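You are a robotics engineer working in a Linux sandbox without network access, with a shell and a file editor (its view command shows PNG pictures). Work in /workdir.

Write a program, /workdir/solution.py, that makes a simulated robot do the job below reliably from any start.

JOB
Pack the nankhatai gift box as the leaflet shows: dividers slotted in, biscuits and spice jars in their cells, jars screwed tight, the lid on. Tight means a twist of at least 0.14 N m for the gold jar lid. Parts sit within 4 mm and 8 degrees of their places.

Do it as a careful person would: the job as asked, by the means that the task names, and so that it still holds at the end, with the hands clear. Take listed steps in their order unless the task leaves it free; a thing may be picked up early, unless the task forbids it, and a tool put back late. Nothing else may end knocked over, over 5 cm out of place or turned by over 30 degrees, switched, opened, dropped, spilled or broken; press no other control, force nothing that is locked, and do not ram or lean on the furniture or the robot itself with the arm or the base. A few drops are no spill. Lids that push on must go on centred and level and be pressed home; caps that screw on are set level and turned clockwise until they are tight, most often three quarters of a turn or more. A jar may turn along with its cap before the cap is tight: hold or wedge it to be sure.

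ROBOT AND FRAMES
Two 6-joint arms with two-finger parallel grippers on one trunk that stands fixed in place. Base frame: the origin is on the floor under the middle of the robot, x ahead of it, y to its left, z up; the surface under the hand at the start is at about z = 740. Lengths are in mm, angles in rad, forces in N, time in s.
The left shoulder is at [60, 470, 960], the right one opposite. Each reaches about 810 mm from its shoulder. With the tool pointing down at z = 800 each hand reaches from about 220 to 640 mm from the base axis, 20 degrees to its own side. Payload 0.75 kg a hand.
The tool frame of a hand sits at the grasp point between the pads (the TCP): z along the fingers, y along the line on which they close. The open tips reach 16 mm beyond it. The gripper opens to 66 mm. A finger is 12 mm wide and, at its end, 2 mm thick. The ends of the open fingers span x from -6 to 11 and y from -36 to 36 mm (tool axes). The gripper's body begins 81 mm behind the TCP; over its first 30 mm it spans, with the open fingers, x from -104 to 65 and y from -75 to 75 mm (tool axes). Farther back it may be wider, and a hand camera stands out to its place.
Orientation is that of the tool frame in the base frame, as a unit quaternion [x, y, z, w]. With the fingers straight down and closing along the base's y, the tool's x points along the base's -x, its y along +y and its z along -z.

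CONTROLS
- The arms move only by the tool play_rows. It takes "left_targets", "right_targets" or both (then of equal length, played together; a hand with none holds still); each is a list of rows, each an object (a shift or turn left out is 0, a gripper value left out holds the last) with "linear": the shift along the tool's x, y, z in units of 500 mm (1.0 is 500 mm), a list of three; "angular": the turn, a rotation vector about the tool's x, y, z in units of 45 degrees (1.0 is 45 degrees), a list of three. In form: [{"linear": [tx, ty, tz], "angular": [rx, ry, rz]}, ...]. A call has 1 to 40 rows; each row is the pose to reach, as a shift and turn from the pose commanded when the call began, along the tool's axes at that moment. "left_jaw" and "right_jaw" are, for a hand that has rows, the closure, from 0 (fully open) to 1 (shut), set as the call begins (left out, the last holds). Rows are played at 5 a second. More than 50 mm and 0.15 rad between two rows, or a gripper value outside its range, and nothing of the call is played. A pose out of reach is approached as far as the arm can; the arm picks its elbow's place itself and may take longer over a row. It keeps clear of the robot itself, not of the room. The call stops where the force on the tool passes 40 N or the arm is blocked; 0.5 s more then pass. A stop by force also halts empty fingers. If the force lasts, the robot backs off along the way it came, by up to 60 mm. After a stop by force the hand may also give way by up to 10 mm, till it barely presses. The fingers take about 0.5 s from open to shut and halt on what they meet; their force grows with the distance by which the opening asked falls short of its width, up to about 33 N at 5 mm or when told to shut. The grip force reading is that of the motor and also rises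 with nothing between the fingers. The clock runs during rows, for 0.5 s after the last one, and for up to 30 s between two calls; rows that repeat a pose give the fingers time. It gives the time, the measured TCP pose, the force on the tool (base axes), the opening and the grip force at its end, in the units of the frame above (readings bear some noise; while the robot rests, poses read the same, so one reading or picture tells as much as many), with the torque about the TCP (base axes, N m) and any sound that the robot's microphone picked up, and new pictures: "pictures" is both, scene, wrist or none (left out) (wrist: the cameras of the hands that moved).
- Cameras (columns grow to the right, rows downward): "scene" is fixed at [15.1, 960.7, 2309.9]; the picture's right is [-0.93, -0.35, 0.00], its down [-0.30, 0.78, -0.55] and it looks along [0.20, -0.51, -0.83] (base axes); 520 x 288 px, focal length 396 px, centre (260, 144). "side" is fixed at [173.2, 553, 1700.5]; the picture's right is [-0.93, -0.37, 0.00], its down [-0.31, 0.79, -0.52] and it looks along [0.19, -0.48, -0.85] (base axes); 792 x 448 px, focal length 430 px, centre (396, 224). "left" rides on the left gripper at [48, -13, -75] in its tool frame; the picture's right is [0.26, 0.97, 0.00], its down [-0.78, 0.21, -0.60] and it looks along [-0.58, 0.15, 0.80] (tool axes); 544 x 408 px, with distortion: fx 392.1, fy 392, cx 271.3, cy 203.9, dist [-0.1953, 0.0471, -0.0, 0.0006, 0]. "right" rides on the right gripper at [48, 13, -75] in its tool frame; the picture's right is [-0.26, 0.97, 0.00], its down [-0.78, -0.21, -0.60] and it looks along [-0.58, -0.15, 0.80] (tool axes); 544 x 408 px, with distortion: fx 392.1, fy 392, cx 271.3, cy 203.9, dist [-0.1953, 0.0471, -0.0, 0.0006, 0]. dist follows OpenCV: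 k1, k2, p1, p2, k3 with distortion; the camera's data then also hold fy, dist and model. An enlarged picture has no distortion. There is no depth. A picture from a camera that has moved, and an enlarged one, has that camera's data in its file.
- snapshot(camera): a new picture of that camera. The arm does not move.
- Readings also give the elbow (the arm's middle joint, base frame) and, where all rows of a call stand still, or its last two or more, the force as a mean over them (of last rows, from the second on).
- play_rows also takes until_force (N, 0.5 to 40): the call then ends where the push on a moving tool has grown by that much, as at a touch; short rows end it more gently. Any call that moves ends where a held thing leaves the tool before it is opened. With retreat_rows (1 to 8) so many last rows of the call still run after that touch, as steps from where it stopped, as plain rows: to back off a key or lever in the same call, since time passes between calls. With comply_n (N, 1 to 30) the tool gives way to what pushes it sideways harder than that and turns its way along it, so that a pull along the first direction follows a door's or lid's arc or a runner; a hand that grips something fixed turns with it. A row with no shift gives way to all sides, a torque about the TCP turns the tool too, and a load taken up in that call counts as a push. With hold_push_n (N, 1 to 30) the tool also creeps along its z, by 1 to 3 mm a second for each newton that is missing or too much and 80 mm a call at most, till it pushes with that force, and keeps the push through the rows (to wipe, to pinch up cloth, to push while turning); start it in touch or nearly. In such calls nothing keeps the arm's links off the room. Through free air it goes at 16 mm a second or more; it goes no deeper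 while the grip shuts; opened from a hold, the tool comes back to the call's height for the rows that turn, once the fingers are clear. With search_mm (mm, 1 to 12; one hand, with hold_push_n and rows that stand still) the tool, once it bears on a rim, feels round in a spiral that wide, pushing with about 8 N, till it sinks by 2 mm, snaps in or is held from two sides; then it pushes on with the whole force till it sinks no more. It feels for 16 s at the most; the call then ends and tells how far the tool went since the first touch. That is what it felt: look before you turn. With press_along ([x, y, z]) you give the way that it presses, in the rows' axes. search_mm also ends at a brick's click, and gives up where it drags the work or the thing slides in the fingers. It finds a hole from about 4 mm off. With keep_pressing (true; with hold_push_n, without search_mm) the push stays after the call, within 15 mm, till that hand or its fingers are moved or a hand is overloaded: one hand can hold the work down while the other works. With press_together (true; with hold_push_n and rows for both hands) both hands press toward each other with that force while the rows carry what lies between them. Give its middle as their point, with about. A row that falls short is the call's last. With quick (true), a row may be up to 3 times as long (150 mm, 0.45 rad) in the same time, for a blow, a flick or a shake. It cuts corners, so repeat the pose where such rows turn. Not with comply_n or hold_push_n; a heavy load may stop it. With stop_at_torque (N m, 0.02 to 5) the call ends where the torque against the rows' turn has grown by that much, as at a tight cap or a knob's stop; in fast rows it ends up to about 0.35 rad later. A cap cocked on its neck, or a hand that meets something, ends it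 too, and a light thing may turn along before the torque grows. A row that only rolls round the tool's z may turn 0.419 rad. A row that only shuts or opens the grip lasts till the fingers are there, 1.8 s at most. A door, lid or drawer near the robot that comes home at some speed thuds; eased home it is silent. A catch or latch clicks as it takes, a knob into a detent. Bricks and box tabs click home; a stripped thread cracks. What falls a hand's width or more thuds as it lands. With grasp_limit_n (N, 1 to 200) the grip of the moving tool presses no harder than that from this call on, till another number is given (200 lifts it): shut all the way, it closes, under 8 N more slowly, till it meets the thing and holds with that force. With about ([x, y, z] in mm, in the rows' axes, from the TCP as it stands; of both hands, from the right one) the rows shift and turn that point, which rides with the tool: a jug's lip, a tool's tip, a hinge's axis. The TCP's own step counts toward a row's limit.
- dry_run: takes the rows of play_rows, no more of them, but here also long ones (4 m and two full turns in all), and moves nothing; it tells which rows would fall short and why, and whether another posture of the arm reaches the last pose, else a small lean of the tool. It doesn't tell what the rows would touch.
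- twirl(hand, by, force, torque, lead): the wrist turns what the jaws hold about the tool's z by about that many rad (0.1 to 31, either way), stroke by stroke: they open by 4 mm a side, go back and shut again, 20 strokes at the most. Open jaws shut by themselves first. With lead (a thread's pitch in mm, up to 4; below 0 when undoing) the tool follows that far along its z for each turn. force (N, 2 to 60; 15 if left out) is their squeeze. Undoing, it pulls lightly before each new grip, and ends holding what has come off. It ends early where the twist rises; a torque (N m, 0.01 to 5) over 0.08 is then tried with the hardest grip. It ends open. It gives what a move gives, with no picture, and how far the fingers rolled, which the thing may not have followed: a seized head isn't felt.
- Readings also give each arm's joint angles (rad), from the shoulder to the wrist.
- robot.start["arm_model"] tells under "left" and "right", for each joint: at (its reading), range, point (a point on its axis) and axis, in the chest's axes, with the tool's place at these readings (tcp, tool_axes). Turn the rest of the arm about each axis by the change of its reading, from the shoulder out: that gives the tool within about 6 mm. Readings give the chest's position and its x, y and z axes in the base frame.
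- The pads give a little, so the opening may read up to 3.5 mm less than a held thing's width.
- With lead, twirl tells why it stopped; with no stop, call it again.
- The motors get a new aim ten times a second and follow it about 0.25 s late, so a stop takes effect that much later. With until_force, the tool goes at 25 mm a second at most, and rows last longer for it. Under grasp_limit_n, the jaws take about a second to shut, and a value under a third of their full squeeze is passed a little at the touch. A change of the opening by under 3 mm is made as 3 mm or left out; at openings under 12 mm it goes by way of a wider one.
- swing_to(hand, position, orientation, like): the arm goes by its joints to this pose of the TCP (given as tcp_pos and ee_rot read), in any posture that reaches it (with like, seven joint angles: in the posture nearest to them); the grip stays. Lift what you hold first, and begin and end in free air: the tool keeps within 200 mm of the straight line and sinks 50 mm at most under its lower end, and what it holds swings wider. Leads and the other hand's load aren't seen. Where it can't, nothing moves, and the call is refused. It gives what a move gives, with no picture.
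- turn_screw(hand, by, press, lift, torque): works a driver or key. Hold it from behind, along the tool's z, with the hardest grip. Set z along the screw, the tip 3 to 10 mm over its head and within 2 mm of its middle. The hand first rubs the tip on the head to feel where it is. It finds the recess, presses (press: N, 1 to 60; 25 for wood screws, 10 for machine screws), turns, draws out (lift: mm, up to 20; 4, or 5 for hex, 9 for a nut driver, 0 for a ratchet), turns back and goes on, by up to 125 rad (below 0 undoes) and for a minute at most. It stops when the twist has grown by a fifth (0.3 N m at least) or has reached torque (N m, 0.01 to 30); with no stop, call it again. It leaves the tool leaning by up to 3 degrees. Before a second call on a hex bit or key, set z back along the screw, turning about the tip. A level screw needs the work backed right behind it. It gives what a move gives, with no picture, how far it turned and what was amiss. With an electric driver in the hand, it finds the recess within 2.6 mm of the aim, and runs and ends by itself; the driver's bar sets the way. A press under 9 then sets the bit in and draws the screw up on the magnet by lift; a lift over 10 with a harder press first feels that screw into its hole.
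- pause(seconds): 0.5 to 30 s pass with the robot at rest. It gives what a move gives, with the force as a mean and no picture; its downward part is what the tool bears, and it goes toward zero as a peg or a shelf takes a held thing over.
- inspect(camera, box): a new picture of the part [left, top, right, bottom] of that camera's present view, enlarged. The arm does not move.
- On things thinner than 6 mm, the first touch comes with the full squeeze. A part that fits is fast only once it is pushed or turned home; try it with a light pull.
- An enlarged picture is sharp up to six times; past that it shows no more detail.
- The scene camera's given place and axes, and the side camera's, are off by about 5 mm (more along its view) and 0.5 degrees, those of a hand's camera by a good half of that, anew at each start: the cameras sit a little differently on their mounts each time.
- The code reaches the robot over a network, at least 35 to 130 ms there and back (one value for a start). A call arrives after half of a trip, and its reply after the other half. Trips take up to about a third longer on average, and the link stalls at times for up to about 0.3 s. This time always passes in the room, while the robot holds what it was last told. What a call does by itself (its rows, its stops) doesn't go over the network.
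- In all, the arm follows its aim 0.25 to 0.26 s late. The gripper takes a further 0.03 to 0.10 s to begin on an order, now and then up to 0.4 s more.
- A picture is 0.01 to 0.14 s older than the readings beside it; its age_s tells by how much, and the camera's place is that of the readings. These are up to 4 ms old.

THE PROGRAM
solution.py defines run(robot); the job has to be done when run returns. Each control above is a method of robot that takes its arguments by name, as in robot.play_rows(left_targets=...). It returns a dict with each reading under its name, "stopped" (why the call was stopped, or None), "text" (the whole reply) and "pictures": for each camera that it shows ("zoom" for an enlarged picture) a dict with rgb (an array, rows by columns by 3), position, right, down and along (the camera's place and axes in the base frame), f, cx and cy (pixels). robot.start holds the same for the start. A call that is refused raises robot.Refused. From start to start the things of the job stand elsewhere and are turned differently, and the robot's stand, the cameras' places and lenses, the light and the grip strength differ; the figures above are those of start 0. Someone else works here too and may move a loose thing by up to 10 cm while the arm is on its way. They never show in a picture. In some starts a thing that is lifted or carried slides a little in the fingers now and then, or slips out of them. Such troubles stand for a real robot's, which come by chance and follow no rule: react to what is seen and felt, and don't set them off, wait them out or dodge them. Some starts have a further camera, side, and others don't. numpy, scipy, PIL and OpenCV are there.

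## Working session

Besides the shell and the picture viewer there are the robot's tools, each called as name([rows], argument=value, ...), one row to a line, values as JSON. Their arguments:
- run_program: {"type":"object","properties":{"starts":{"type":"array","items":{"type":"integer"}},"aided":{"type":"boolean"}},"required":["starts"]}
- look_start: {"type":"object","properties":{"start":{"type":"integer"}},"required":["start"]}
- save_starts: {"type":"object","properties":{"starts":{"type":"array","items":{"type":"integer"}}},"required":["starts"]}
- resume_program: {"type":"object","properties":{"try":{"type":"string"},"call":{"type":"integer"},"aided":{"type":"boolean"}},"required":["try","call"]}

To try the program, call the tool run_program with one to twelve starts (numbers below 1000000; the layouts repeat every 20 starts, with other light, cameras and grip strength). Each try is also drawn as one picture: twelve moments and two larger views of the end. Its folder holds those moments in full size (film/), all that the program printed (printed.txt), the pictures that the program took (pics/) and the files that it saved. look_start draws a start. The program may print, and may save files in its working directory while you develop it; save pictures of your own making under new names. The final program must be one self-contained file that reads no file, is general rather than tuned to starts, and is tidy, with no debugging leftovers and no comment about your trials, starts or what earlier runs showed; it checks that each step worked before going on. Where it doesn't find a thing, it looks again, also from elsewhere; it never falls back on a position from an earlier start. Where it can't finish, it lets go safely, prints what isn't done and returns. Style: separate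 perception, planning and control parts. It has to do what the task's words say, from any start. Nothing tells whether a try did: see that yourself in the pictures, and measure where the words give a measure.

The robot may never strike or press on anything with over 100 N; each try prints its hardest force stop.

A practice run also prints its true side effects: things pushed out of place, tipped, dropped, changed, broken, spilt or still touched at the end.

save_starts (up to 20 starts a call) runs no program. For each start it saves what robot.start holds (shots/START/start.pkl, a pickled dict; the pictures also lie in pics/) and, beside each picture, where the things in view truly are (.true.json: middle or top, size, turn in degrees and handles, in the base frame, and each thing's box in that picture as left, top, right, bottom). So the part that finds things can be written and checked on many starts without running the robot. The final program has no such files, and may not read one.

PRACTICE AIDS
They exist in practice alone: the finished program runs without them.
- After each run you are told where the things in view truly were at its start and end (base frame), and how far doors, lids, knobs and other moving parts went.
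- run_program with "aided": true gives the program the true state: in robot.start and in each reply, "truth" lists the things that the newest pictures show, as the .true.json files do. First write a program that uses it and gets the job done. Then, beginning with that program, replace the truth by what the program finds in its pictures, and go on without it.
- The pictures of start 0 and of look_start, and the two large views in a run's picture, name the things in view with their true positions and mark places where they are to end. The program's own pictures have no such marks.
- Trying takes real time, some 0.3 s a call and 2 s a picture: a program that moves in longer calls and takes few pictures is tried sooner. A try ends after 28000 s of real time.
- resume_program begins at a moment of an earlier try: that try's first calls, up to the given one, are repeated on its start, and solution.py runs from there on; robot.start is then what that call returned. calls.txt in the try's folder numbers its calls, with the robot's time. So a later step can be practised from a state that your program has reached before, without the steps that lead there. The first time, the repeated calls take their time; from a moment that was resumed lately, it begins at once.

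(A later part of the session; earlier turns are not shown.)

```bash
cd /workdir; cat src/e_calib.py src/f_scene.py
```

```text
# =============================================================================
# Perception: where a hand truly is
# =============================================================================

class HandModel:
    """Turns a hand's readings into its true pose and that of its camera.

    The errors are: an offset in each joint, a shift and turn of the whole arm, and a
    shift and turn of the camera on its mount. They are fitted to pictures of the box.
    """
    SPREAD = np.r_[np.array([1.2, 0.8, 0.8, 3, 1.2, 2.5]) * DEG, [4] * 3, [0.4 * DEG] * 3, [3] * 3, [0.3 * DEG] * 3]

    def __init__(self, kinematics, reading, shot):
        self.kinematics = kinematics
        self.given_mount = inverse(reading) @ camera_reading(shot)
        self.pivot = pose((420, 0, TABLE))
        self.set_errors(np.zeros(len(self.SPREAD)))

    def set_errors(self, errors):
        self.errors = errors
        values = errors * self.SPREAD
        self.offsets = values[:6]
        self.base = nudged(self.pivot, values[6:12]) @ inverse(self.pivot)
        self.mount = nudged(self.given_mount, values[12:])

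    def tool(self, joints):
        return self.base @ self.kinematics.forward(joints + self.offsets)

    def joints(self, tool):
        return self.kinematics.inverse(inverse(self.base) @ tool, least_bend=0.1) - self.offsets


def camera_reading(shot):
    return pose(shot["position"], orthonormal(np.stack([shot["right"], shot["down"], shot["along"]], 1)))


class Calibration:
    """Fits both hands' errors, and the box's place, to sightings of the box while it stands still."""
    FLOOR = np.diag(np.r_[[0.25] * 3, [0.07 * DEG] * 3] ** 2)

    def __init__(self, models, box, surprise):
        self.models = models
        self.surprise = surprise    # by how much one sighting may raise the cost
        self.sightings = []
        self.cost = 0.0
        self.use(np.r_[np.zeros(len(models) * len(HandModel.SPREAD)), box[:2, 3], yaw_of(box) * 100])

    def use(self, unknowns):
        self.unknowns = unknowns
        for model, errors in zip(self.models, np.split(unknowns[:-3], len(self.models))):
            model.set_errors(errors)
        self.box = flat_pose(*unknowns[-3:-1], TABLE, unknowns[-1] / 100)

    def residuals(self, unknowns):
        self.use(unknowns)
        misfit = np.array([whitening @ difference(model.tool(joints) @ model.mount @ seen, self.box)
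                           for model, joints, seen, whitening in self.sightings])
        return np.r_[(misfit / (1 + (norm(misfit)[:, None] / 8) ** 2) ** 0.25).ravel(), unknowns[:-3]]

    def add(self, model, joints, picture, fit):
        """Takes in a sighting, unless it disagrees with those before it."""
        covariance = np.linalg.inv(fit.information + np.diag([1e-3] * 3 + [10] * 3)) * 2 + self.FLOOR
        whitening = np.linalg.cholesky(np.linalg.inv(covariance)).T
        self.sightings.append((model, joints, inverse(picture.camera) @ fit.pose, whitening))
        before = self.unknowns
        result = least_squares(self.residuals, before, x_scale="jac", max_nfev=12)
        agrees = 2 * result.cost - self.cost < self.surprise
        if agrees:
            self.cost = 2 * result.cost
        else:
            self.sightings.pop()
        self.use(result.x if agrees else before)
        return agrees


# =============================================================================
# Perception: what is known of the table, and what the leaflet asks for
# =============================================================================

@dataclass(eq=False)
class Step:
    """One thing to do. The leaflet orders the stages; within one, any order will do."""
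    stage: int
    name: str
    kind: Kind              # of the part to put in; None where a jar is to be screwed tight
    place: np.ndarray       # the part's pose in the box
    jar: "Step" = None      # for a jar's lid: the step that packs the jar


def leaflet():
    def packing(stage, kind, x, y, yaw=0.0):
        return Step(stage, f"{kind.name} in its place", kind, flat_pose(x, y, BOX_FLOOR, yaw))

    columns, row = (-62.5, 0.0, 62.5), 57.5
    dividers = [packing(1, LONG_DIVIDER, 0, side * GROOVE_AT[1]) for side in (1, -1)]
    dividers += [packing(2, SHORT_DIVIDER, side * GROOVE_AT[0], 0, np.pi / 2) for side in (1, -1)]
    jars = [packing(3, kind, x, 0) for kind, x in zip((SAFFRON, PISTACHIO, CLOVE), columns)]
    caps = [Step(4, f"lid on the {jar.kind.name}", JAR_CAP, shifted(jar.place, CAP_SET_ON * EZ), jar) for jar in jars]
    twists = [Step(5, f"{cap.jar.kind.name} screwed tight", None, cap.place, cap.jar) for cap in caps]
    biscuits = [packing(6, kind, x, side * row) for side in (1, -1)
                for kind, x in zip((COCOA, ROSE, CARDAMOM)[::side], columns)]
    return dividers + jars + caps + twists + biscuits + [packing(7, BOX_LID, 0, 0)]


STEPS = leaflet()
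UPRIGHT_READING = flat_pose(0, 0, 0, -np.pi / 2)    # of the box's two like poses, the one nearer to this counts
# A jar that is still open and its loose lid have more leeway, for the jar is set right when it is screwed tight.
LEEWAY = {JAR: (11, 3, 20), CLOSED_JAR: (11, 3, 25), CAP: (7, 3, 13), TIGHT_JAR: (2.7, 3, 5.5), BISCUIT: (2.6, 3, 6)}
KINDS = [BOX_LID] + list(dict.fromkeys(step.kind for step in STEPS[:-1] if step.kind))


@dataclass(eq=False)
class Thing:
    kind: Kind
    pose: np.ndarray
    packed: Step = None     # the step that it has fulfilled
    shape: Shape = None     # a jar's shape tells how far its lid has come

    def __post_init__(self):
        self.shape = self.shape or self.kind.shape

    @property
    def middle(self):
        return apply(self.pose, self.shape.middle * EZ)

    @property
    def is_capped(self):
        return self.shape in (CLOSED_JAR, TIGHT_JAR)

    @property
    def play(self):
        """How far it may be from where it was packed, along and about its own axes."""
        return [1, 0.7, 2, 0.003, 0.03, 0.01] if self.shape in DIVIDERS else [1.5, 1.5, 0.1, 0.001, 0.001, 0.04]

    def blocks(self):
        return self.shape.blocks(self.pose)

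    def covers(self, point, margin=0.0):
        return self.blocks()[0].aside(point) < margin


class Scene:
    """The box, the parts and what else stands on the table."""
    TABLE_BLOCK = Block(pose((600, 0, TABLE - 100)), np.array([600.0, 1200, 100]))
    UNKNOWN = Block(pose((600, 0, TABLE)), np.array([600.0, 1200, 85]))
    FARTHEST = 735.0    # no hand can take what lies farther ahead

    def __init__(self):
        self.box = None
        self.things = []
        self.traces = []    # where things were before they went missing
        self.misses = []    # the kinds and places of all things that weren't there on a closer look
        self.upset = set()  # the kinds of which a thing may have fallen over
        self.hand = []      # the blocks of a hand that holds a part out to the other
        self.edges, self.fixtures = None, [self.UNKNOWN]

    def obstacles(self, *without):
        blocks = [block for thing in self.things if thing not in without for block in thing.blocks()] + self.hand
        return [self.TABLE_BLOCK] + self.fixtures + blocks + ([] if self.box is None else box_blocks(self.box))

    def loose(self, kind=None):
        return [thing for thing in self.things if not thing.packed and kind in (None, thing.kind)]

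    def packed(self):
        return [thing for thing in self.things if thing.packed]

    def packed_for(self, step):
        return next((thing for thing in self.things if thing.packed is step), None)

    def is_done(self, step):
        thing = self.packed_for(step.jar or step)
        wanted = (CLOSED_JAR, TIGHT_JAR) if step.kind else (TIGHT_JAR,)
        return thing is not None and (not step.jar or thing.shape in wanted)

    def to_do(self):
        return [step for step in STEPS if not self.is_done(step)]

    def allows(self, step):
        """Whether all that the leaflet puts before this step is done."""
        return all(other.stage >= step.stage for other in self.to_do())

    def missing(self, kind):
        """How many things of this kind are neither known nor used up."""
        known = [thing for thing in self.things if thing.kind is kind or kind is JAR_CAP and thing.is_capped]
        return sum(step.kind is kind for step in STEPS) - len(known)

    def in_box(self, thing):
        return inverse(self.box) @ thing.pose

    def is_inside(self, thing):
        return np.all(abs(self.in_box(thing)[:2, 3]) < BOX_OUTER)

    def is_covered(self, jar):
        """Whether a loose lid hides this open jar."""
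        return jar.shape is JAR and any(cap.shape is CAP and cap.covers(jar.middle) for cap in self.things)

    def place_for(self, step):
        """Where the step's part belongs, in the box's frame; a cap follows its jar."""
        jar = step.jar and self.packed_for(step.jar)
        return flat_pose(*self.in_box(jar)[:2, 3], step.place[2, 3]) if jar else step.place

    def move_box(self, seen):
        """Takes the box, with all that is in it, to where it has been seen."""
        box = flat_pose(*seen[:2, 3], TABLE, yaw_of(seen))
        for thing in self.things:
            if thing.packed or self.is_inside(thing):
                thing.pose = box @ self.in_box(thing)
        self.box = box

    def screens(self):
        return [block for thing in self.things for block in thing.shape.screens(thing.pose)]

    def screens_near(self, thing, *without):
        near = [other for other in self.things if other not in (thing, *without) and other.shape is not LID
                and other.covers(thing.middle, 120)]
        walls_too = box_blocks(self.box)[1:] if thing.shape is not LID else []
        return [block for other in near for block in other.blocks()] + walls_too + self.hand

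    def outline(self, eye):
        """The outline of the box with the dividers that are in it."""
        out = box_outline(eye)
        for thing in self.packed():
            if thing.shape in DIVIDERS:
                out.include(thing.shape.outline, thing.packed.place, eye)
        return out

    def refit_box(self, picture, leeway=3.5, weakest=0.33):
        """Brings the box's pose up to date if the picture shows it within this leeway, and tells whether it does.

        One stretch of its walls looks much like another, so edges of both directions have to match.
        """
        fit = fit_outline([picture], self.outline, self.box, [5, 5, 1, 0.004, 0.004, 0.05], (20, 12, 6, 3, 2),
                          self.screens())
        is_seen = fit.good(0.45, 30) and fit.weakest >= weakest and norm((fit.pose - self.box)[:2, 3]) < leeway
        if is_seen:
            self.move_box(fit.pose)
        return is_seen

    def refit(self, thing, picture, spread, *without):
        """Brings a thing's pose up to date if the picture shows it clearly, and gives the fit."""
        near, far = (fit_outline([picture], thing.shape.outline, thing.pose, spread, reaches,
                                 self.screens_near(thing, *without), axes=thing.pose[:3, :3])
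                     for reaches in ((4, 2), (14, 8, 4, 2)))
        fit = far if far.merit > 1.25 * near.merit else near
        if thing.shape.is_clear(fit):
            thing.pose = squared_up(picture, fit.pose) if thing.shape is TIGHT_JAR else fit.pose
        return fit

    def shapes_of(self, kind):
        return [kind.shape] + FALLEN.get(kind.shape, []) * (kind in self.upset)

    def refind(self, thing, pictures):
        """Brings a loose thing's pose up to date if the pictures show it about where it was, and tells whether so."""
        spot, found = flat_pose(*thing.middle, yaw_of(thing.pose)), []
        for shape in [thing.shape] if thing.is_capped else self.shapes_of(thing.kind):
            fit = fit_resting(pictures, shape, spot, self.supports(shape, thing.middle), self.screens_near(thing))
            if shape.is_clear(fit) and shape.credit(fit) > 0.4 and self.can_rest(shape, fit.pose):
                found.append((shape.credit(fit), shape, fit.pose))
        if found:
            _, thing.shape, thing.pose = max(found, key=lambda sighting: sighting[0])
        return bool(found)

    def shows(self, picture, thing):
        """Whether the picture shows a packed thing's colour, and not that of what lies under it."""
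        pixels = picture.project(apply(thing.pose, thing.shape.top * EZ + 8 * RADIAL))
        seen = np.median(sample(picture.tones, pixels[None])[0], 0)
        under = thing.packed.jar.kind.colour if thing.packed.jar else EMPTY_CELL
        return picture.shows(pixels).all() and thing.kind.colour.likeness(seen) > under.likeness(seen)

    def misfit(self, thing, step):
        """How far the thing is from the step's place: aside, in height and in angle."""
        places, at = self.place_for(step) @ thing.shape.alike, self.in_box(thing)
        off = apply(at, thing.shape.middle * EZ) - apply(places[0], thing.shape.middle * EZ)
        askew = min(norm(difference(at, place)[3:]) for place in places) if thing.shape.turns < 24 else tilt_of(at)
        return np.array([norm(off[:2]), abs(off[2]), askew / DEG])

    def is_in_place(self, thing):
        return np.all(self.misfit(thing, thing.packed) < LEEWAY.get(thing.shape, (3.3, 3, 6)))

    def is_in_cell(self, thing, step):
        """Whether a part stands on the floor of its cell, so that a nudge will set it right."""
        return (thing.shape in (TIGHT_JAR, BISCUIT) and tilt_of(thing.pose) < 8 * DEG
                and np.all(self.misfit(thing, step) < (10, 4, 45)))

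    def lose(self, thing):
        self.things.remove(thing)
        self.traces.append(np.r_[thing.middle[:2], TABLE])
        self.misses.append((thing.kind, thing.middle))
        self.upset.add(thing.kind)

    def is_vacant(self, point, shape):
        """Whether a thing may be found here. What has fallen may lie across walls and parts of another build."""
        tall = [block for block in self.fixtures if block.half[2] > MAT]
        tall += [] if shape.is_fallen else box_blocks(self.box)[1:]
        rivals = [thing for thing in self.things if not shape.is_fallen or thing.shape.is_strip == shape.is_strip]
        return (beyond_table(self.edges, point) < 0 and point[0] < self.FARTHEST
                and all(block.aside(point) > 10 for block in tall)
                and not any(thing.covers(point, 8) for thing in rivals))

    def supports(self, shape, point):
        """The heights of what a thing may stand on at this point."""
        if box_blocks(self.box)[0].aside(point) < 0:
            return [TABLE + BOX_FLOOR]
        aside = min((block.aside(point) for block in self.fixtures if block.half[2] < MAT), default=np.inf)
        return [TABLE] * bool(aside > -8) + [TABLE + MAT] * bool(aside < shape.length / 2 + 8)

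    def can_rest(self, shape, at):
        """Whether a thing can lie at this pose; what seems to float or to be sunk is a thing of another kind."""
        supports = self.supports(shape, at[:3, 3])
        heaped = shape.is_fallen or box_blocks(self.box)[0].aside(at[:3, 3]) < (LID_HALF[0] if shape is LID else 15)
        return min(supports) - 6 < at[2, 3] < max(supports) + 6 + JAR_TOP * heaped

    def spots(self, kind, shape, pictures, area):
        """The likeliest places of what is missing of this kind; a fallen biscuit may show only its paper case."""
        for colour in [kind.colour] + [PAPER] * (shape in FALLEN[BISCUIT]):
            spots = [spot for spot in spots_of(shape, colour, pictures, area)
                     if self.is_vacant(spot[:3, 3], shape) and clearest(pictures, spot[:3, 3], 1)]
            yield from spots[:self.missing(kind) + (7 if colour is PAPER else 4)]

    def take_stock(self, pictures, area=WORK_AREA):
        """Finds the parts that are neither packed nor known already; the clearest sightings count first."""
        found = []
        for kind in filter(self.missing, KINDS):
            for shape, spot in [(shape, spot) for shape in self.shapes_of(kind)
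                                for spot in self.spots(kind, shape, pictures, area)]:
                point = spot[:3, 3]
                fit = fit_resting(clearest(pictures, point, 4), shape, spot, self.supports(shape, point),
                                  self.screens())
                doubts = sum(missed is kind and norm(place - point) < 25 for missed, place in self.misses)
                is_seen = fit.good(shape.proof * (0.85 + 0.15 * doubts), 70 if shape.is_fallen else 20)
                if is_seen and self.can_rest(shape, fit.pose):
                    score = shape.credit(fit) / kind.shape.proof - 0.3 * doubts
                    found.append((score, Thing(kind, fit.pose, shape=shape)))
        for _, thing in sorted(found, key=lambda sighting: -sighting[0]):
            if self.missing(thing.kind) and self.is_vacant(thing.middle, thing.shape):
                self.things.append(thing)


def pinched(hold, planned):
    """The tool's pose on a thing once the pads have closed: square to it and midway."""
    axis = unit(planned[:3, 1] * [1, 1, 0])
    rotation, pad = aligning(hold[:3, 1], axis) @ hold[:3, :3], apply(hold, PAD)
    return pose(pad - axis * (axis @ pad) - rotation @ PAD, rotation)


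def refit_hold(picture, tool, shape, hold):
    """The tool's pose on what it holds, as the picture shows it. The thing may have slid or swung between the pads."""
    def fit(spread, reaches, swing=0 * EX):
        start = tool @ pose(PAD, turn(swing)) @ pose(-PAD) @ inverse(hold)
        return fit_outline([picture], shape.outline, tool @ inverse(hold), spread, reaches, (), start, tool[:3, :3])

    spin = 0.02 if shape is LID else 0.005
    swings = [0 * EX, 0.14 * EY, -0.14 * EY] + [0.07 * EZ, -0.07 * EZ] * (shape is LID)
    near = fit([0.6, 0.4, 0.4, 0.003, 0.003, spin], (4, 2))
    far = max((fit([4, 0.7, 4, 0.01, 0.1, 2 * spin], (14, 8, 4, 2), swing) for swing in swings),
              key=lambda candidate: candidate.merit)
    best = far if far.merit > 1.4 * near.merit and far.share > 0.78 else near
    return inverse(best.pose) @ tool if best.good(0.5, 12) else hold
```

```bash
cd /workdir; cat src/g_plan.py
```

```text
# =============================================================================
# Planning: grips, and what a pose of the hand costs
# =============================================================================

@dataclass
class Grip:
    """How a part is held and put in its place."""
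    tips: float         # height of the fingertips over the part's foot
    width: float        # of the part between the pads
    opening: float      # of the hand on its way to the part
    release: float      # the opening that lets it go
    force: float
    entry: float = 21   # the height over its place at which it may first touch something
    press: float = 0    # the push that seats it
    slack: float = 4    # how high over its place it may seem to be when it is seated
    doubt: float = 0    # how much higher it is still let go, because it may have taken hold of what is under it
    hover: float = 36   # the height over its place at which it is lined up
    drop: float = 0     # the height over its place to which it is lowered without pressing
    offsets: tuple = (0,)
    lifts: tuple = (0,)
    yaws: tuple = (0,)
    leans: tuple = (0,)


DIVIDER_GRIP = Grip(9, 2.5, 20, 14, 200, press=8, slack=6.5, offsets=(0, -15, 15, -41, 41, -73, 73), lifts=(0, 4),
                    leans=np.r_[-21:-15:3, -15:-9:2, -9:9:3, 9:15:2, 15:22:3] * DEG)
SHOULDER_GRIP = Grip(23, 46, 64, 53, 20, press=1.5)
GRIPS = {LONG: DIVIDER_GRIP, SHORT: DIVIDER_GRIP, CLOSED_JAR: SHOULDER_GRIP,
         JAR: Grip(19, 46, 64, 53, 20, slack=8, drop=4),
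         TIGHT_JAR: Grip(39, 42, 54, 54, 200, press=1.5, yaws=(0, np.pi / 4)),
         CAP: Grip(3, 42, 60, 52, 200, entry=6.5, press=2.5, slack=2, doubt=2.4, hover=24, drop=2),
         BISCUIT: Grip(11.5, 49, 62, 53, 4, slack=13, drop=9),
         LID: Grip(60, 24, 45, 45, 200, press=18, slack=3, hover=60, yaws=np.arange(0, 180, 15) * DEG)}
FLAT_GRIP = Grip(-3, 21, 36, 36, 8, offsets=(-70, -50, 50, 70), yaws=(0, np.pi))
FALLEN_GRIPS = {LONG: FLAT_GRIP, SHORT: FLAT_GRIP, JAR: Grip(17, 46, 64, 64, 20, yaws=(0, np.pi)),
                BISCUIT: Grip(17, 48.5, 60, 60, 4, lifts=(0, 5), yaws=(0, np.pi))}
GRIPS.update({shape: FALLEN_GRIPS[standing] for standing in FALLEN for shape in FALLEN[standing]})
WALL_GRIP = Grip(BOX_RIM - 12, 8, 20, 18, 25)
GRIPS_IN_CELL = {JAR: replace(SHOULDER_GRIP, opening=53), BISCUIT: Grip(23, 43.5, 54, 52, 4)}
TWIST_GRIP = Grip(41.5, 42, 54, 54, 200, press=1)
ROLL_LIMIT = 2.85
JOINT_MARGINS = np.array([0.1, 0.035, 0.33, 0.1, 0.1, 0.1])
WEDGE_TURN = 23 * DEG       # how far a jar turns before its corners wedge in its cell
TILTS = np.arange(-36, 37, 6) * DEG

HAND_BLOCKS = [Block(pose((56, 0, -83)), np.array([9, 28, 10])), Block(pose((0, 0, -93)), np.array([28, 72, 12])),
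               Block(pose((-67, 0, -119)), np.array([37, 35, 16])), Block(pose((0, 0, -170)), np.array([42, 42, 30]))]
HAND_BODY = np.vstack([block.faces(16) for block in HAND_BLOCKS])


def hand_points(opening):
    levels = (16, 12, 8, 3, -3, -10, -18, -28, -38, -50, -70)
    return np.vstack([finger_points(opening, sign, levels, 4) for sign in (-1, 1)] + [HAND_BODY])


def hand_blocks(tool, opening):
    pieces = [finger_points(opening, sign, levels) for sign in (-1, 1)
              for levels in ((16, 4), (4, -10), (-10, -30), (-30, -50), (-50, -70))]
    fingers = [Block(pose((piece.min(0) + piece.max(0)) / 2), np.ptp(piece, 0) / 2) for piece in pieces]
    return [Block(tool @ block.pose, block.half) for block in HAND_BLOCKS + fingers]


def hold_at(tips, yaw, tilt):
    """Tool poses with the fingers' ends over these points, tilted about the line on which they close."""
    rotation = rot_z(yaw) @ rot_y(-tilt) @ TOOL_DOWN
    rise = PAD_HALF * (np.cos(tilt) + abs(np.sin(tilt)))
    return pose(tips + np.multiply.outer(rise, EZ) - rotation @ PAD, rotation)


def stretch(model, tools):
    """A hand does fine work best with its elbow well bent; out of reach costs infinity."""
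    q = model.joints(tools)
    low, high = model.kinematics.limits.T
    cost = (np.maximum(1.0 - q[..., 2], 0) / 0.27) ** 2 + 0.02 * q[..., 5] ** 2
    return np.where(np.all((q > low + JOINT_MARGINS) & (q < high - JOINT_MARGINS), -1), cost, np.inf)


def strain(model, tools):
    """The stretch, and more for a hand that isn't upright."""
    return stretch(model, tools) + (tilt_of(tools) / (22 * DEG)) ** 2


def clearances(tools, points, blocks):
    """The least distance of these points of the tool from each block that is near, for each pose."""
    placed = apply_each(tools, points)
    near = [block for block in blocks if block.distance(tools[:, :3, 3]).min() < norm(points).max() + 30]
    return np.stack([block.distance(placed).min(-1) for block in near] + [np.full(len(tools), 99.0)], -1)


def effort(model, tools, opening, blocks, room=5.0):
    """The strain of each pose, and more where the hand has less than this room."""
    cost = strain(model, tools)
    worth = cost < cost.min() + 12
    if blocks and worth.any():
        lack = np.maximum(room - clearances(tools[worth], hand_points(opening), blocks), 0)
        cost[worth] += ((lack / (0.5 * room)) ** 2).sum(-1)
    return np.where(worth, cost, np.inf)


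# =============================================================================
# Planning: where to look from, and the way there
# =============================================================================

ROW_TURN = 0.11
SIGHT = unit(np.array([0, -0.27, 1]))   # in the camera's axes: the part of the picture that the fingers leave free


def heading(model, point):
    away = point - model.kinematics.shoulder
    return np.arctan2(away[1], away[0])


def viewpoint(model, blocks, target, distance, out=0, aside=0, roll=0, facing=None):
    """The tool pose nearest to these wishes (in degrees) from which the camera has the target in view."""
    outward = rot_z(heading(model, target))
    wish = ((outward if facing is None else rot_z(facing))
            @ rot_y(-out * DEG) @ rot_x(aside * DEG) @ rot_z(roll * DEG) @ TOOL_DOWN)
    more_out, farther = grid(range(0, 60, 4), (1, 1.1, 1.2, 1.35, 1.5, 1.8, 2.2)).T
    rotation = outward @ rot_y(-more_out * DEG) @ outward.T @ wish
    seen = apply(model.mount, np.outer(distance * farther, SIGHT))
    tools = pose(target - np.einsum("nij,nj->ni", rotation, seen), rotation)
    cost = (more_out / 15 + 4 * (farther - 1) + 1e-3 * strain(model, tools) + 2 * (model.joints(tools)[:, 2] < 0.5)
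            + np.maximum(25 - clearances(tools, hand_points(66), blocks).min(-1), 0))
    return tools[cost.argmin()] if cost.min() < 20 else None


def line(model, a, b, step):
    """Joint angles along the straight way between two true poses."""
    change = difference(b, a)
    count = int(np.ceil(max(norm(change[:3]) / step, norm(change[3:]) / ROW_TURN, 1e-3)))
    return [model.joints(nudged(a, change * k / count)) for k in range(1, count + 1)]


def sweep(kinematics, a, b, step=35.0, angle=ROW_TURN):
    """Joint angles along the straight way between two sets of joint angles."""
    change = np.diff(kinematics.forward(np.linspace(a, b, 21)), axis=0)
    shift, turned = norm(change[:, :3, 3]).max(), norm(change[:, :3, :3].reshape(-1, 9)).max() / np.sqrt(2)
    return list(np.linspace(a, b, 1 + int(np.ceil(20 * max(shift / step, turned / angle, 1e-3))))[1:])


def route(model, start, target, points, blocks):
    """Joint angles of a way up, across and down on which these points of the tool keep clear."""
    far = norm(target[:2, 3] - start[:2, 3]) > 120
    ways = []
    for floor in np.arange(72 if far else 0, 260, 18) + TABLE:
        up, over = (shifted(tool, max(0, floor - apply(tool, points)[:, 2].min()) * EZ) for tool in (start, target))
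        across = sweep(model.kinematics, model.joints(up), model.joints(over))
        room = clearances(model.tool(np.array([model.joints(up)] + across)), points, blocks).min()
        ways.append((min(room, 12) - 0.01 * floor, up, over, across))
        if room > 12:
            break
    _, up, over, across = max(ways, key=lambda way: way[0])
    rise = line(model, start, up, 25) + [model.joints(up)] if up[2, 3] > start[2, 3] + 1 else []
    fall = [model.joints(over)] + line(model, over, target, 15) if over[2, 3] > target[2, 3] + 1 else []
    return rise + across + fall


# =============================================================================
# Planning: how to take a part and how to put it in
# =============================================================================

@dataclass
class Option:
    """The ways in which one hand can take a part: as it will hold it, as it takes it, and what that costs."""
    model: HandModel
    holds: np.ndarray
    grasps: np.ndarray
    costs: np.ndarray


def grip_for(scene, thing):
    """In the box the hand opens less, and its fingers have to stay over the dividers."""
    grip = GRIPS[thing.shape]
    if not scene.is_inside(thing):
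        return grip
    if thing.shape in GRIPS_IN_CELL and scene.in_box(thing)[2, 3] < BOX_FLOOR + 4:
        return GRIPS_IN_CELL[thing.shape]
    return replace(grip, opening=grip.release)


def take_option(model, scene, thing, roughly=False):
    """A divider at the edge of reach may be taken by a hand that leans; it straightens as it comes free.

    The deeper such a grip, the more it binds the divider in its holder.
    """
    grip, blocks = grip_for(scene, thing), [] if roughly else scene.obstacles(thing)
    offset, lift, yaw, tilt = grid(grip.offsets, grip.lifts, grip.yaws, TILTS).T
    holds = hold_at(np.outer(offset, EX) + np.outer(grip.tips + lift, EZ), yaw, tilt)
    leans, pivot = np.array(grip.leans, float), pose((grip.tips + PAD_HALF) * EZ)
    changes = (pivot @ pose(rotation=rot_x(leans)) @ inverse(pivot))[:, None] @ thing.shape.alike
    grasps = changes.reshape(-1, 4, 4) @ holds[:, None]
    binding = np.outer(1 - lift / 10, np.repeat(leans / (4 * DEG), thing.shape.turns) ** 2)
    costs = (effort(model, thing.pose @ grasps, grip.opening, blocks) + binding
             + ((offset / 70) ** 2 + lift / 3)[:, None])
    keep = np.isfinite(costs.min(1))
    return Option(model, holds[keep], grasps[np.arange(len(holds)), costs.argmin(1)][keep], costs.min(1)[keep])


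def held_option(model, hold):
    return Option(model, hold[None], hold[None], np.zeros(1))


def choose_thing(models, scene, step):
    """The loose part for this step: one that lies amiss in the box or has fallen over, else the easiest to take."""
    def cost(thing):
        options = [take_option(model, scene, thing) for model in models]
        amiss = norm((scene.in_box(thing) - step.place)[:2, 3]) / 100 - 100 if scene.is_inside(thing) else 0
        return min(option.costs.min(initial=np.inf) for option in options) + amiss - 50 * thing.shape.is_fallen
    return min(scene.loose(step.kind), key=cost, default=None)


def placing_effort(model, scene, thing, step, holds):
    grip = GRIPS[thing.shape]
    tools = scene.box @ shifted(scene.place_for(step), grip.drop * EZ) @ thing.shape.alike @ holds[:, None]
    return effort(model, tools, grip.release, scene.obstacles(thing), room=3.5)


def meeting_places():
    """Poses between the hands, high over the table, in which a part may go from one to the other."""
    x, y, yaw, tilt = grid((330, 380, 430), (-40, 0, 40), np.arange(0, 360, 15) * DEG, np.arange(-3, 4) * 12 * DEG).T
    return flat_pose(x, y, TABLE + 180, yaw) @ pose(rotation=rot_y(tilt))


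def offering_effort(model, thing, holds):
    """What it costs to hold out a fallen part, for each hold and meeting place. The hand comes from its own side."""
    places, holds = meeting_places(), inverse(thing.shape.standing) @ holds
    tools = places @ holds[:, None]
    across = -np.sign(model.kinematics.shoulder[1]) * tools[..., 1, 2]
    from_above = np.maximum(-holds[:, 2, 2:3], 0)
    return (stretch(model, tools) + (np.maximum(0.7 - across, 0) / 0.15) ** 2 + (from_above / 0.1) ** 2
            + (tilt_of(places) / (15 * DEG)) ** 2)


def plan_handover(giver, taker, scene, load):
    """The pose of the tool that holds out a fallen part, and that of the other tool on the standing part."""
    thing, places = load.thing, meeting_places()
    grip, hold = GRIPS[thing.kind.shape], inverse(thing.shape.standing) @ load.hold
    holds = hold_at(np.outer(grip.offsets[:3], EX) + grip.tips * EZ, 0.0, 0.0)
    grasps = (thing.kind.shape.alike[:, None] @ holds).reshape(-1, 4, 4)
    room = clearances(grasps, hand_points(grip.opening), hand_blocks(hold, load.grip.width)).min(1)
    costs = (offering_effort(giver, thing, load.hold[None]).T + stretch(taker, places[:, None] @ grasps)
             + (np.maximum(25 - room, 0) / 8) ** 2)
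    for index in np.argsort(costs.min(1))[:40]:
        tool = places[index] @ hold
        if costs[index].min() < 40 and clearances(tool[None], HAND_BODY, scene.obstacles(thing)).min() > 15:
            return tool, grasps[costs[index].argmin()]
    return None


def plan_grasp(model, scene, thing, step):
    """The cost of the best way for this hand to pack the thing, and the tool's pose on the thing."""
    option = take_option(model, scene, thing)
    if not len(option.costs):
        return np.inf, None
    later = (offering_effort(model, thing, option.holds) if thing.shape.is_fallen
             else placing_effort(model, scene, thing, step, option.holds))
    costs = option.costs + later.min(1)
    return costs.min(), option.grasps[costs.argmin()]


def plan_place(model, scene, thing, step, hold):
    """The cost of the best way to put in the thing as it is held, and its pose in the box then."""
    costs = placing_effort(model, scene, thing, step, hold[None])[0]
    return costs.min(), scene.place_for(step) @ thing.shape.alike[costs.argmin()]


def upright(model, tips, roll):
    """The upright tool pose with the fingers' ends round this point and the wrist rolled to this angle."""
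    tool = model.tool(np.r_[model.joints(hold_at(tips, 0.0, 0.0))[:5], roll])
    return hold_at(tips, yaw_of(tool @ pose(rotation=TOOL_DOWN)), 0.0)


def twist_costs(model, boxes, step):
    return 2 * strain(model, pose((boxes @ step.place)[..., :3, 3] + PAD[2] * EZ, TOOL_DOWN))


# =============================================================================
# Planning: where to slide the box so that the hands reach into it
# =============================================================================

class BoxMap:
    """The places (x, y, yaw) to which the box can be slid, and the shortest way to each that keeps clear."""
    AXES = np.arange(270, 700, 10), np.arange(-250, 251, 5), np.arange(-180, 180, 10) * DEG
    STRIDE = np.array([10, 5, 17])

    def __init__(self, scene):
        self.start = np.r_[scene.box[:2, 3], yaw_of(scene.box)]
        cells = grid(*self.AXES)
        overhang = beyond_table(scene.edges, cells) + 100
        room = self.room(scene, cells)
        first = (norm(cells[:, :2] - self.start[:2]) + 100 * abs(wrapped(cells[:, 2] - self.start[2]))).argmin()
        usable = (room > min(5, room[first] - 2)) & (overhang < max(30, overhang[first] + 1))
        self.cells, room, overhang = cells[usable], room[usable], overhang[usable]
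        number = np.where(usable, np.cumsum(usable) - 1, -1)
        nodes = np.pad(number.reshape([len(axis) for axis in self.AXES]), [(1, 1), (1, 1), (0, 0)], constant_values=-1)
        links = []
        for move in grid(*[(-1, 0, 1)] * 3):
            other = np.roll(nodes, move.astype(int), (0, 1, 2))
            a, b = (side[(nodes >= 0) & (other >= 0)] for side in (nodes, other))
            links.append([norm(move * self.STRIDE) * (1 + np.maximum(14 - room[b], 0) / 4), a, b])
        length, a, b = np.concatenate(links, 1)
        graph = sparse.csr_matrix((length, (a.astype(int), b.astype(int))), (len(room), len(room)))
        length, self.previous = sparse.csgraph.dijkstra(graph, indices=number[first], return_predecessors=True)
        self.goals = np.flatnonzero(np.isfinite(length) & (room > 9) & (self.cells[:, 0] < 560)
                                    & ((room < 16) | (self.cells[:, 1] % 20 == 0)))
        self.places = flat_pose(*self.cells[self.goals, :2].T, TABLE, self.cells[self.goals, 2])
        self.drawback = ((np.maximum(overhang, 0) / 50) ** 2 + length / 800)[self.goals]

    @staticmethod
    def room(scene, cells):
        """The distance of the box's foot from everything else, at each of these places."""
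        corner, step = np.array([100.0, -420.0]), 2.0
        spots = np.stack(np.broadcast_arrays(*np.ogrid[100:860:step, -420:420:step], TABLE), -1)
        blocks = scene.fixtures + [thing.blocks()[0] for thing in scene.loose() if not scene.is_inside(thing)]
        free = np.min([block.aside(spots) for block in blocks] + [np.full(spots.shape[:2], 99.0)], 0)
        foot = box_blocks(np.eye(4))[0].faces(15)
        foot = foot[(foot[:, 2] < 1) & np.any(abs(foot[:, :2]) > BOX_FOOT - 1, 1)]
        room, rotations = np.inf, rot_z(cells[:, 2])[:, :2]
        for point in foot:
            x, y = np.rint((cells[:, :2] + rotations @ point - corner) / step).astype(int).T
            room = np.minimum(room, free[x, y])
        return room

    def path(self, goal):
        """Poses of the box on its way to one of the places."""
        nodes = [self.goals[goal]]
        while self.previous[nodes[-1]] >= 0:
            nodes.append(self.previous[nodes[-1]])
        way = np.vstack([self.start, self.cells[nodes[-2::-1] or nodes]])
        way[:, 2] = np.unwrap(way[:, 2])
        for _ in range(2):
            way[1:-1] = (way[:-2] + 2 * way[1:-1] + way[2:]) / 4
        return flat_pose(way[:, 0], way[:, 1], TABLE, way[:, 2])


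def step_costs(models, scene, step, boxes, options=None):
    """What a step would cost with the box at each of these places."""
    if step.kind is None:
        return np.min([twist_costs(model, boxes, step) for model in models], 0)
    if options is None:
        options = [take_option(model, scene, thing, True) for model in models for thing in scene.loose(step.kind)]
    least = min((option.costs.min(initial=np.inf) for option in options), default=np.inf)
    places = step.place @ step.kind.shape.alike[::1 + step.kind.shape.turns // 12]
    best, tried = np.full(len(boxes), np.inf), set()
    for option in sorted(options, key=lambda option: option.costs.min(initial=np.inf)):
        for hold, cost in zip(option.holds, option.costs):
            key = (option.model, hold.tobytes())
            if cost < least + 2.5 and key not in tried:
                tried.add(key)
                best = np.minimum(best, cost - least + strain(option.model, boxes[:, None] @ (places @ hold)).min(1))
    return best


def easiest_step(models, scene):
    """Of the steps that the leaflet allows now, the one that suits the box's place best. What fell goes first."""
    fallen = [thing.kind for thing in scene.things if thing.shape.is_fallen]
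    return min(filter(scene.allows, scene.to_do()),
               key=lambda step: (step.kind not in fallen, step_costs(models, scene, step, scene.box[None])[0]))


def wall_holds():
    holds = []
    for axis, normal, along in walls():
        offset, yaw, tilt = grid(range(-72, 73, 12), np.array([0.5, -0.5] if axis == 0 else [0, 1]) * np.pi,
                                 np.array([-20, 0, 20]) * DEG).T
        middle = normal * (BOX_OUTER[axis] + BOX_INNER[axis]) / 2 + WALL_GRIP.tips * EZ
        holds.append(hold_at(middle + np.outer(offset, along), yaw, tilt))
    return np.concatenate(holds)


@dataclass
class Slide:
    model: HandModel
    hold: np.ndarray    # the tool's pose on the box's wall
    path: np.ndarray    # the box's poses


def plan_slide(models, free_models, scene, step, options=None):
    """A slide of the box that eases this step and the next ones by enough to be worth it, or None."""
    if step_costs(models, scene, step, scene.box[None], options)[0] < 0.8:
        return None
    box_map = BoxMap(scene)
    boxes = np.concatenate([box_map.places, scene.box[None]])
    costs = np.minimum(step_costs(models, scene, step, boxes, options), 30 + norm(boxes[:, :2, 3]) / 50)
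    for count, later in enumerate([other for other in scene.to_do() if other is not step][:6], 1):
        costs += 0.8 ** count * np.minimum(step_costs(models, scene, later, boxes), 2.5)
    gain = costs[-1] - costs[:-1] - box_map.drawback - 0.8
    yaws = box_map.cells[box_map.goals, 2]
    goals = [goal for yaw in np.unique(yaws) for goal in np.argsort(-gain * (yaws == yaw))[:4]
             if gain[goal] > 0 and yaws[goal] == yaw]
    holds, slides = wall_holds(), []
    for model in free_models if goals else ():
        first = effort(model, scene.box @ holds, WALL_GRIP.opening, scene.obstacles(), room=4.0)
        best = np.argsort(first)[:60]
        for goal in goals:
            path = box_map.path(goal)
            tools = path @ holds[best, None]
            jumps = abs(np.diff(model.joints(tools)[..., 5], axis=1)).max(1) > 1
            worth = gain[goal] - 0.25 * (first[best] + strain(model, tools).max(1)) - 99 * jumps
            slides += [(worth[k], Slide(model, holds[best[k]], path)) for k in np.argsort(-worth)[:3] if worth[k] > 0]
    outside = scene.fixtures + [block for thing in scene.loose() if not scene.is_inside(thing)
                                for block in thing.blocks()]
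    for _, slide in sorted(slides, key=lambda slide: -slide[0]):
        if clearances(slide.path @ slide.hold, hand_points(WALL_GRIP.opening), outside).min() > 4:
            return slide
    return None
```

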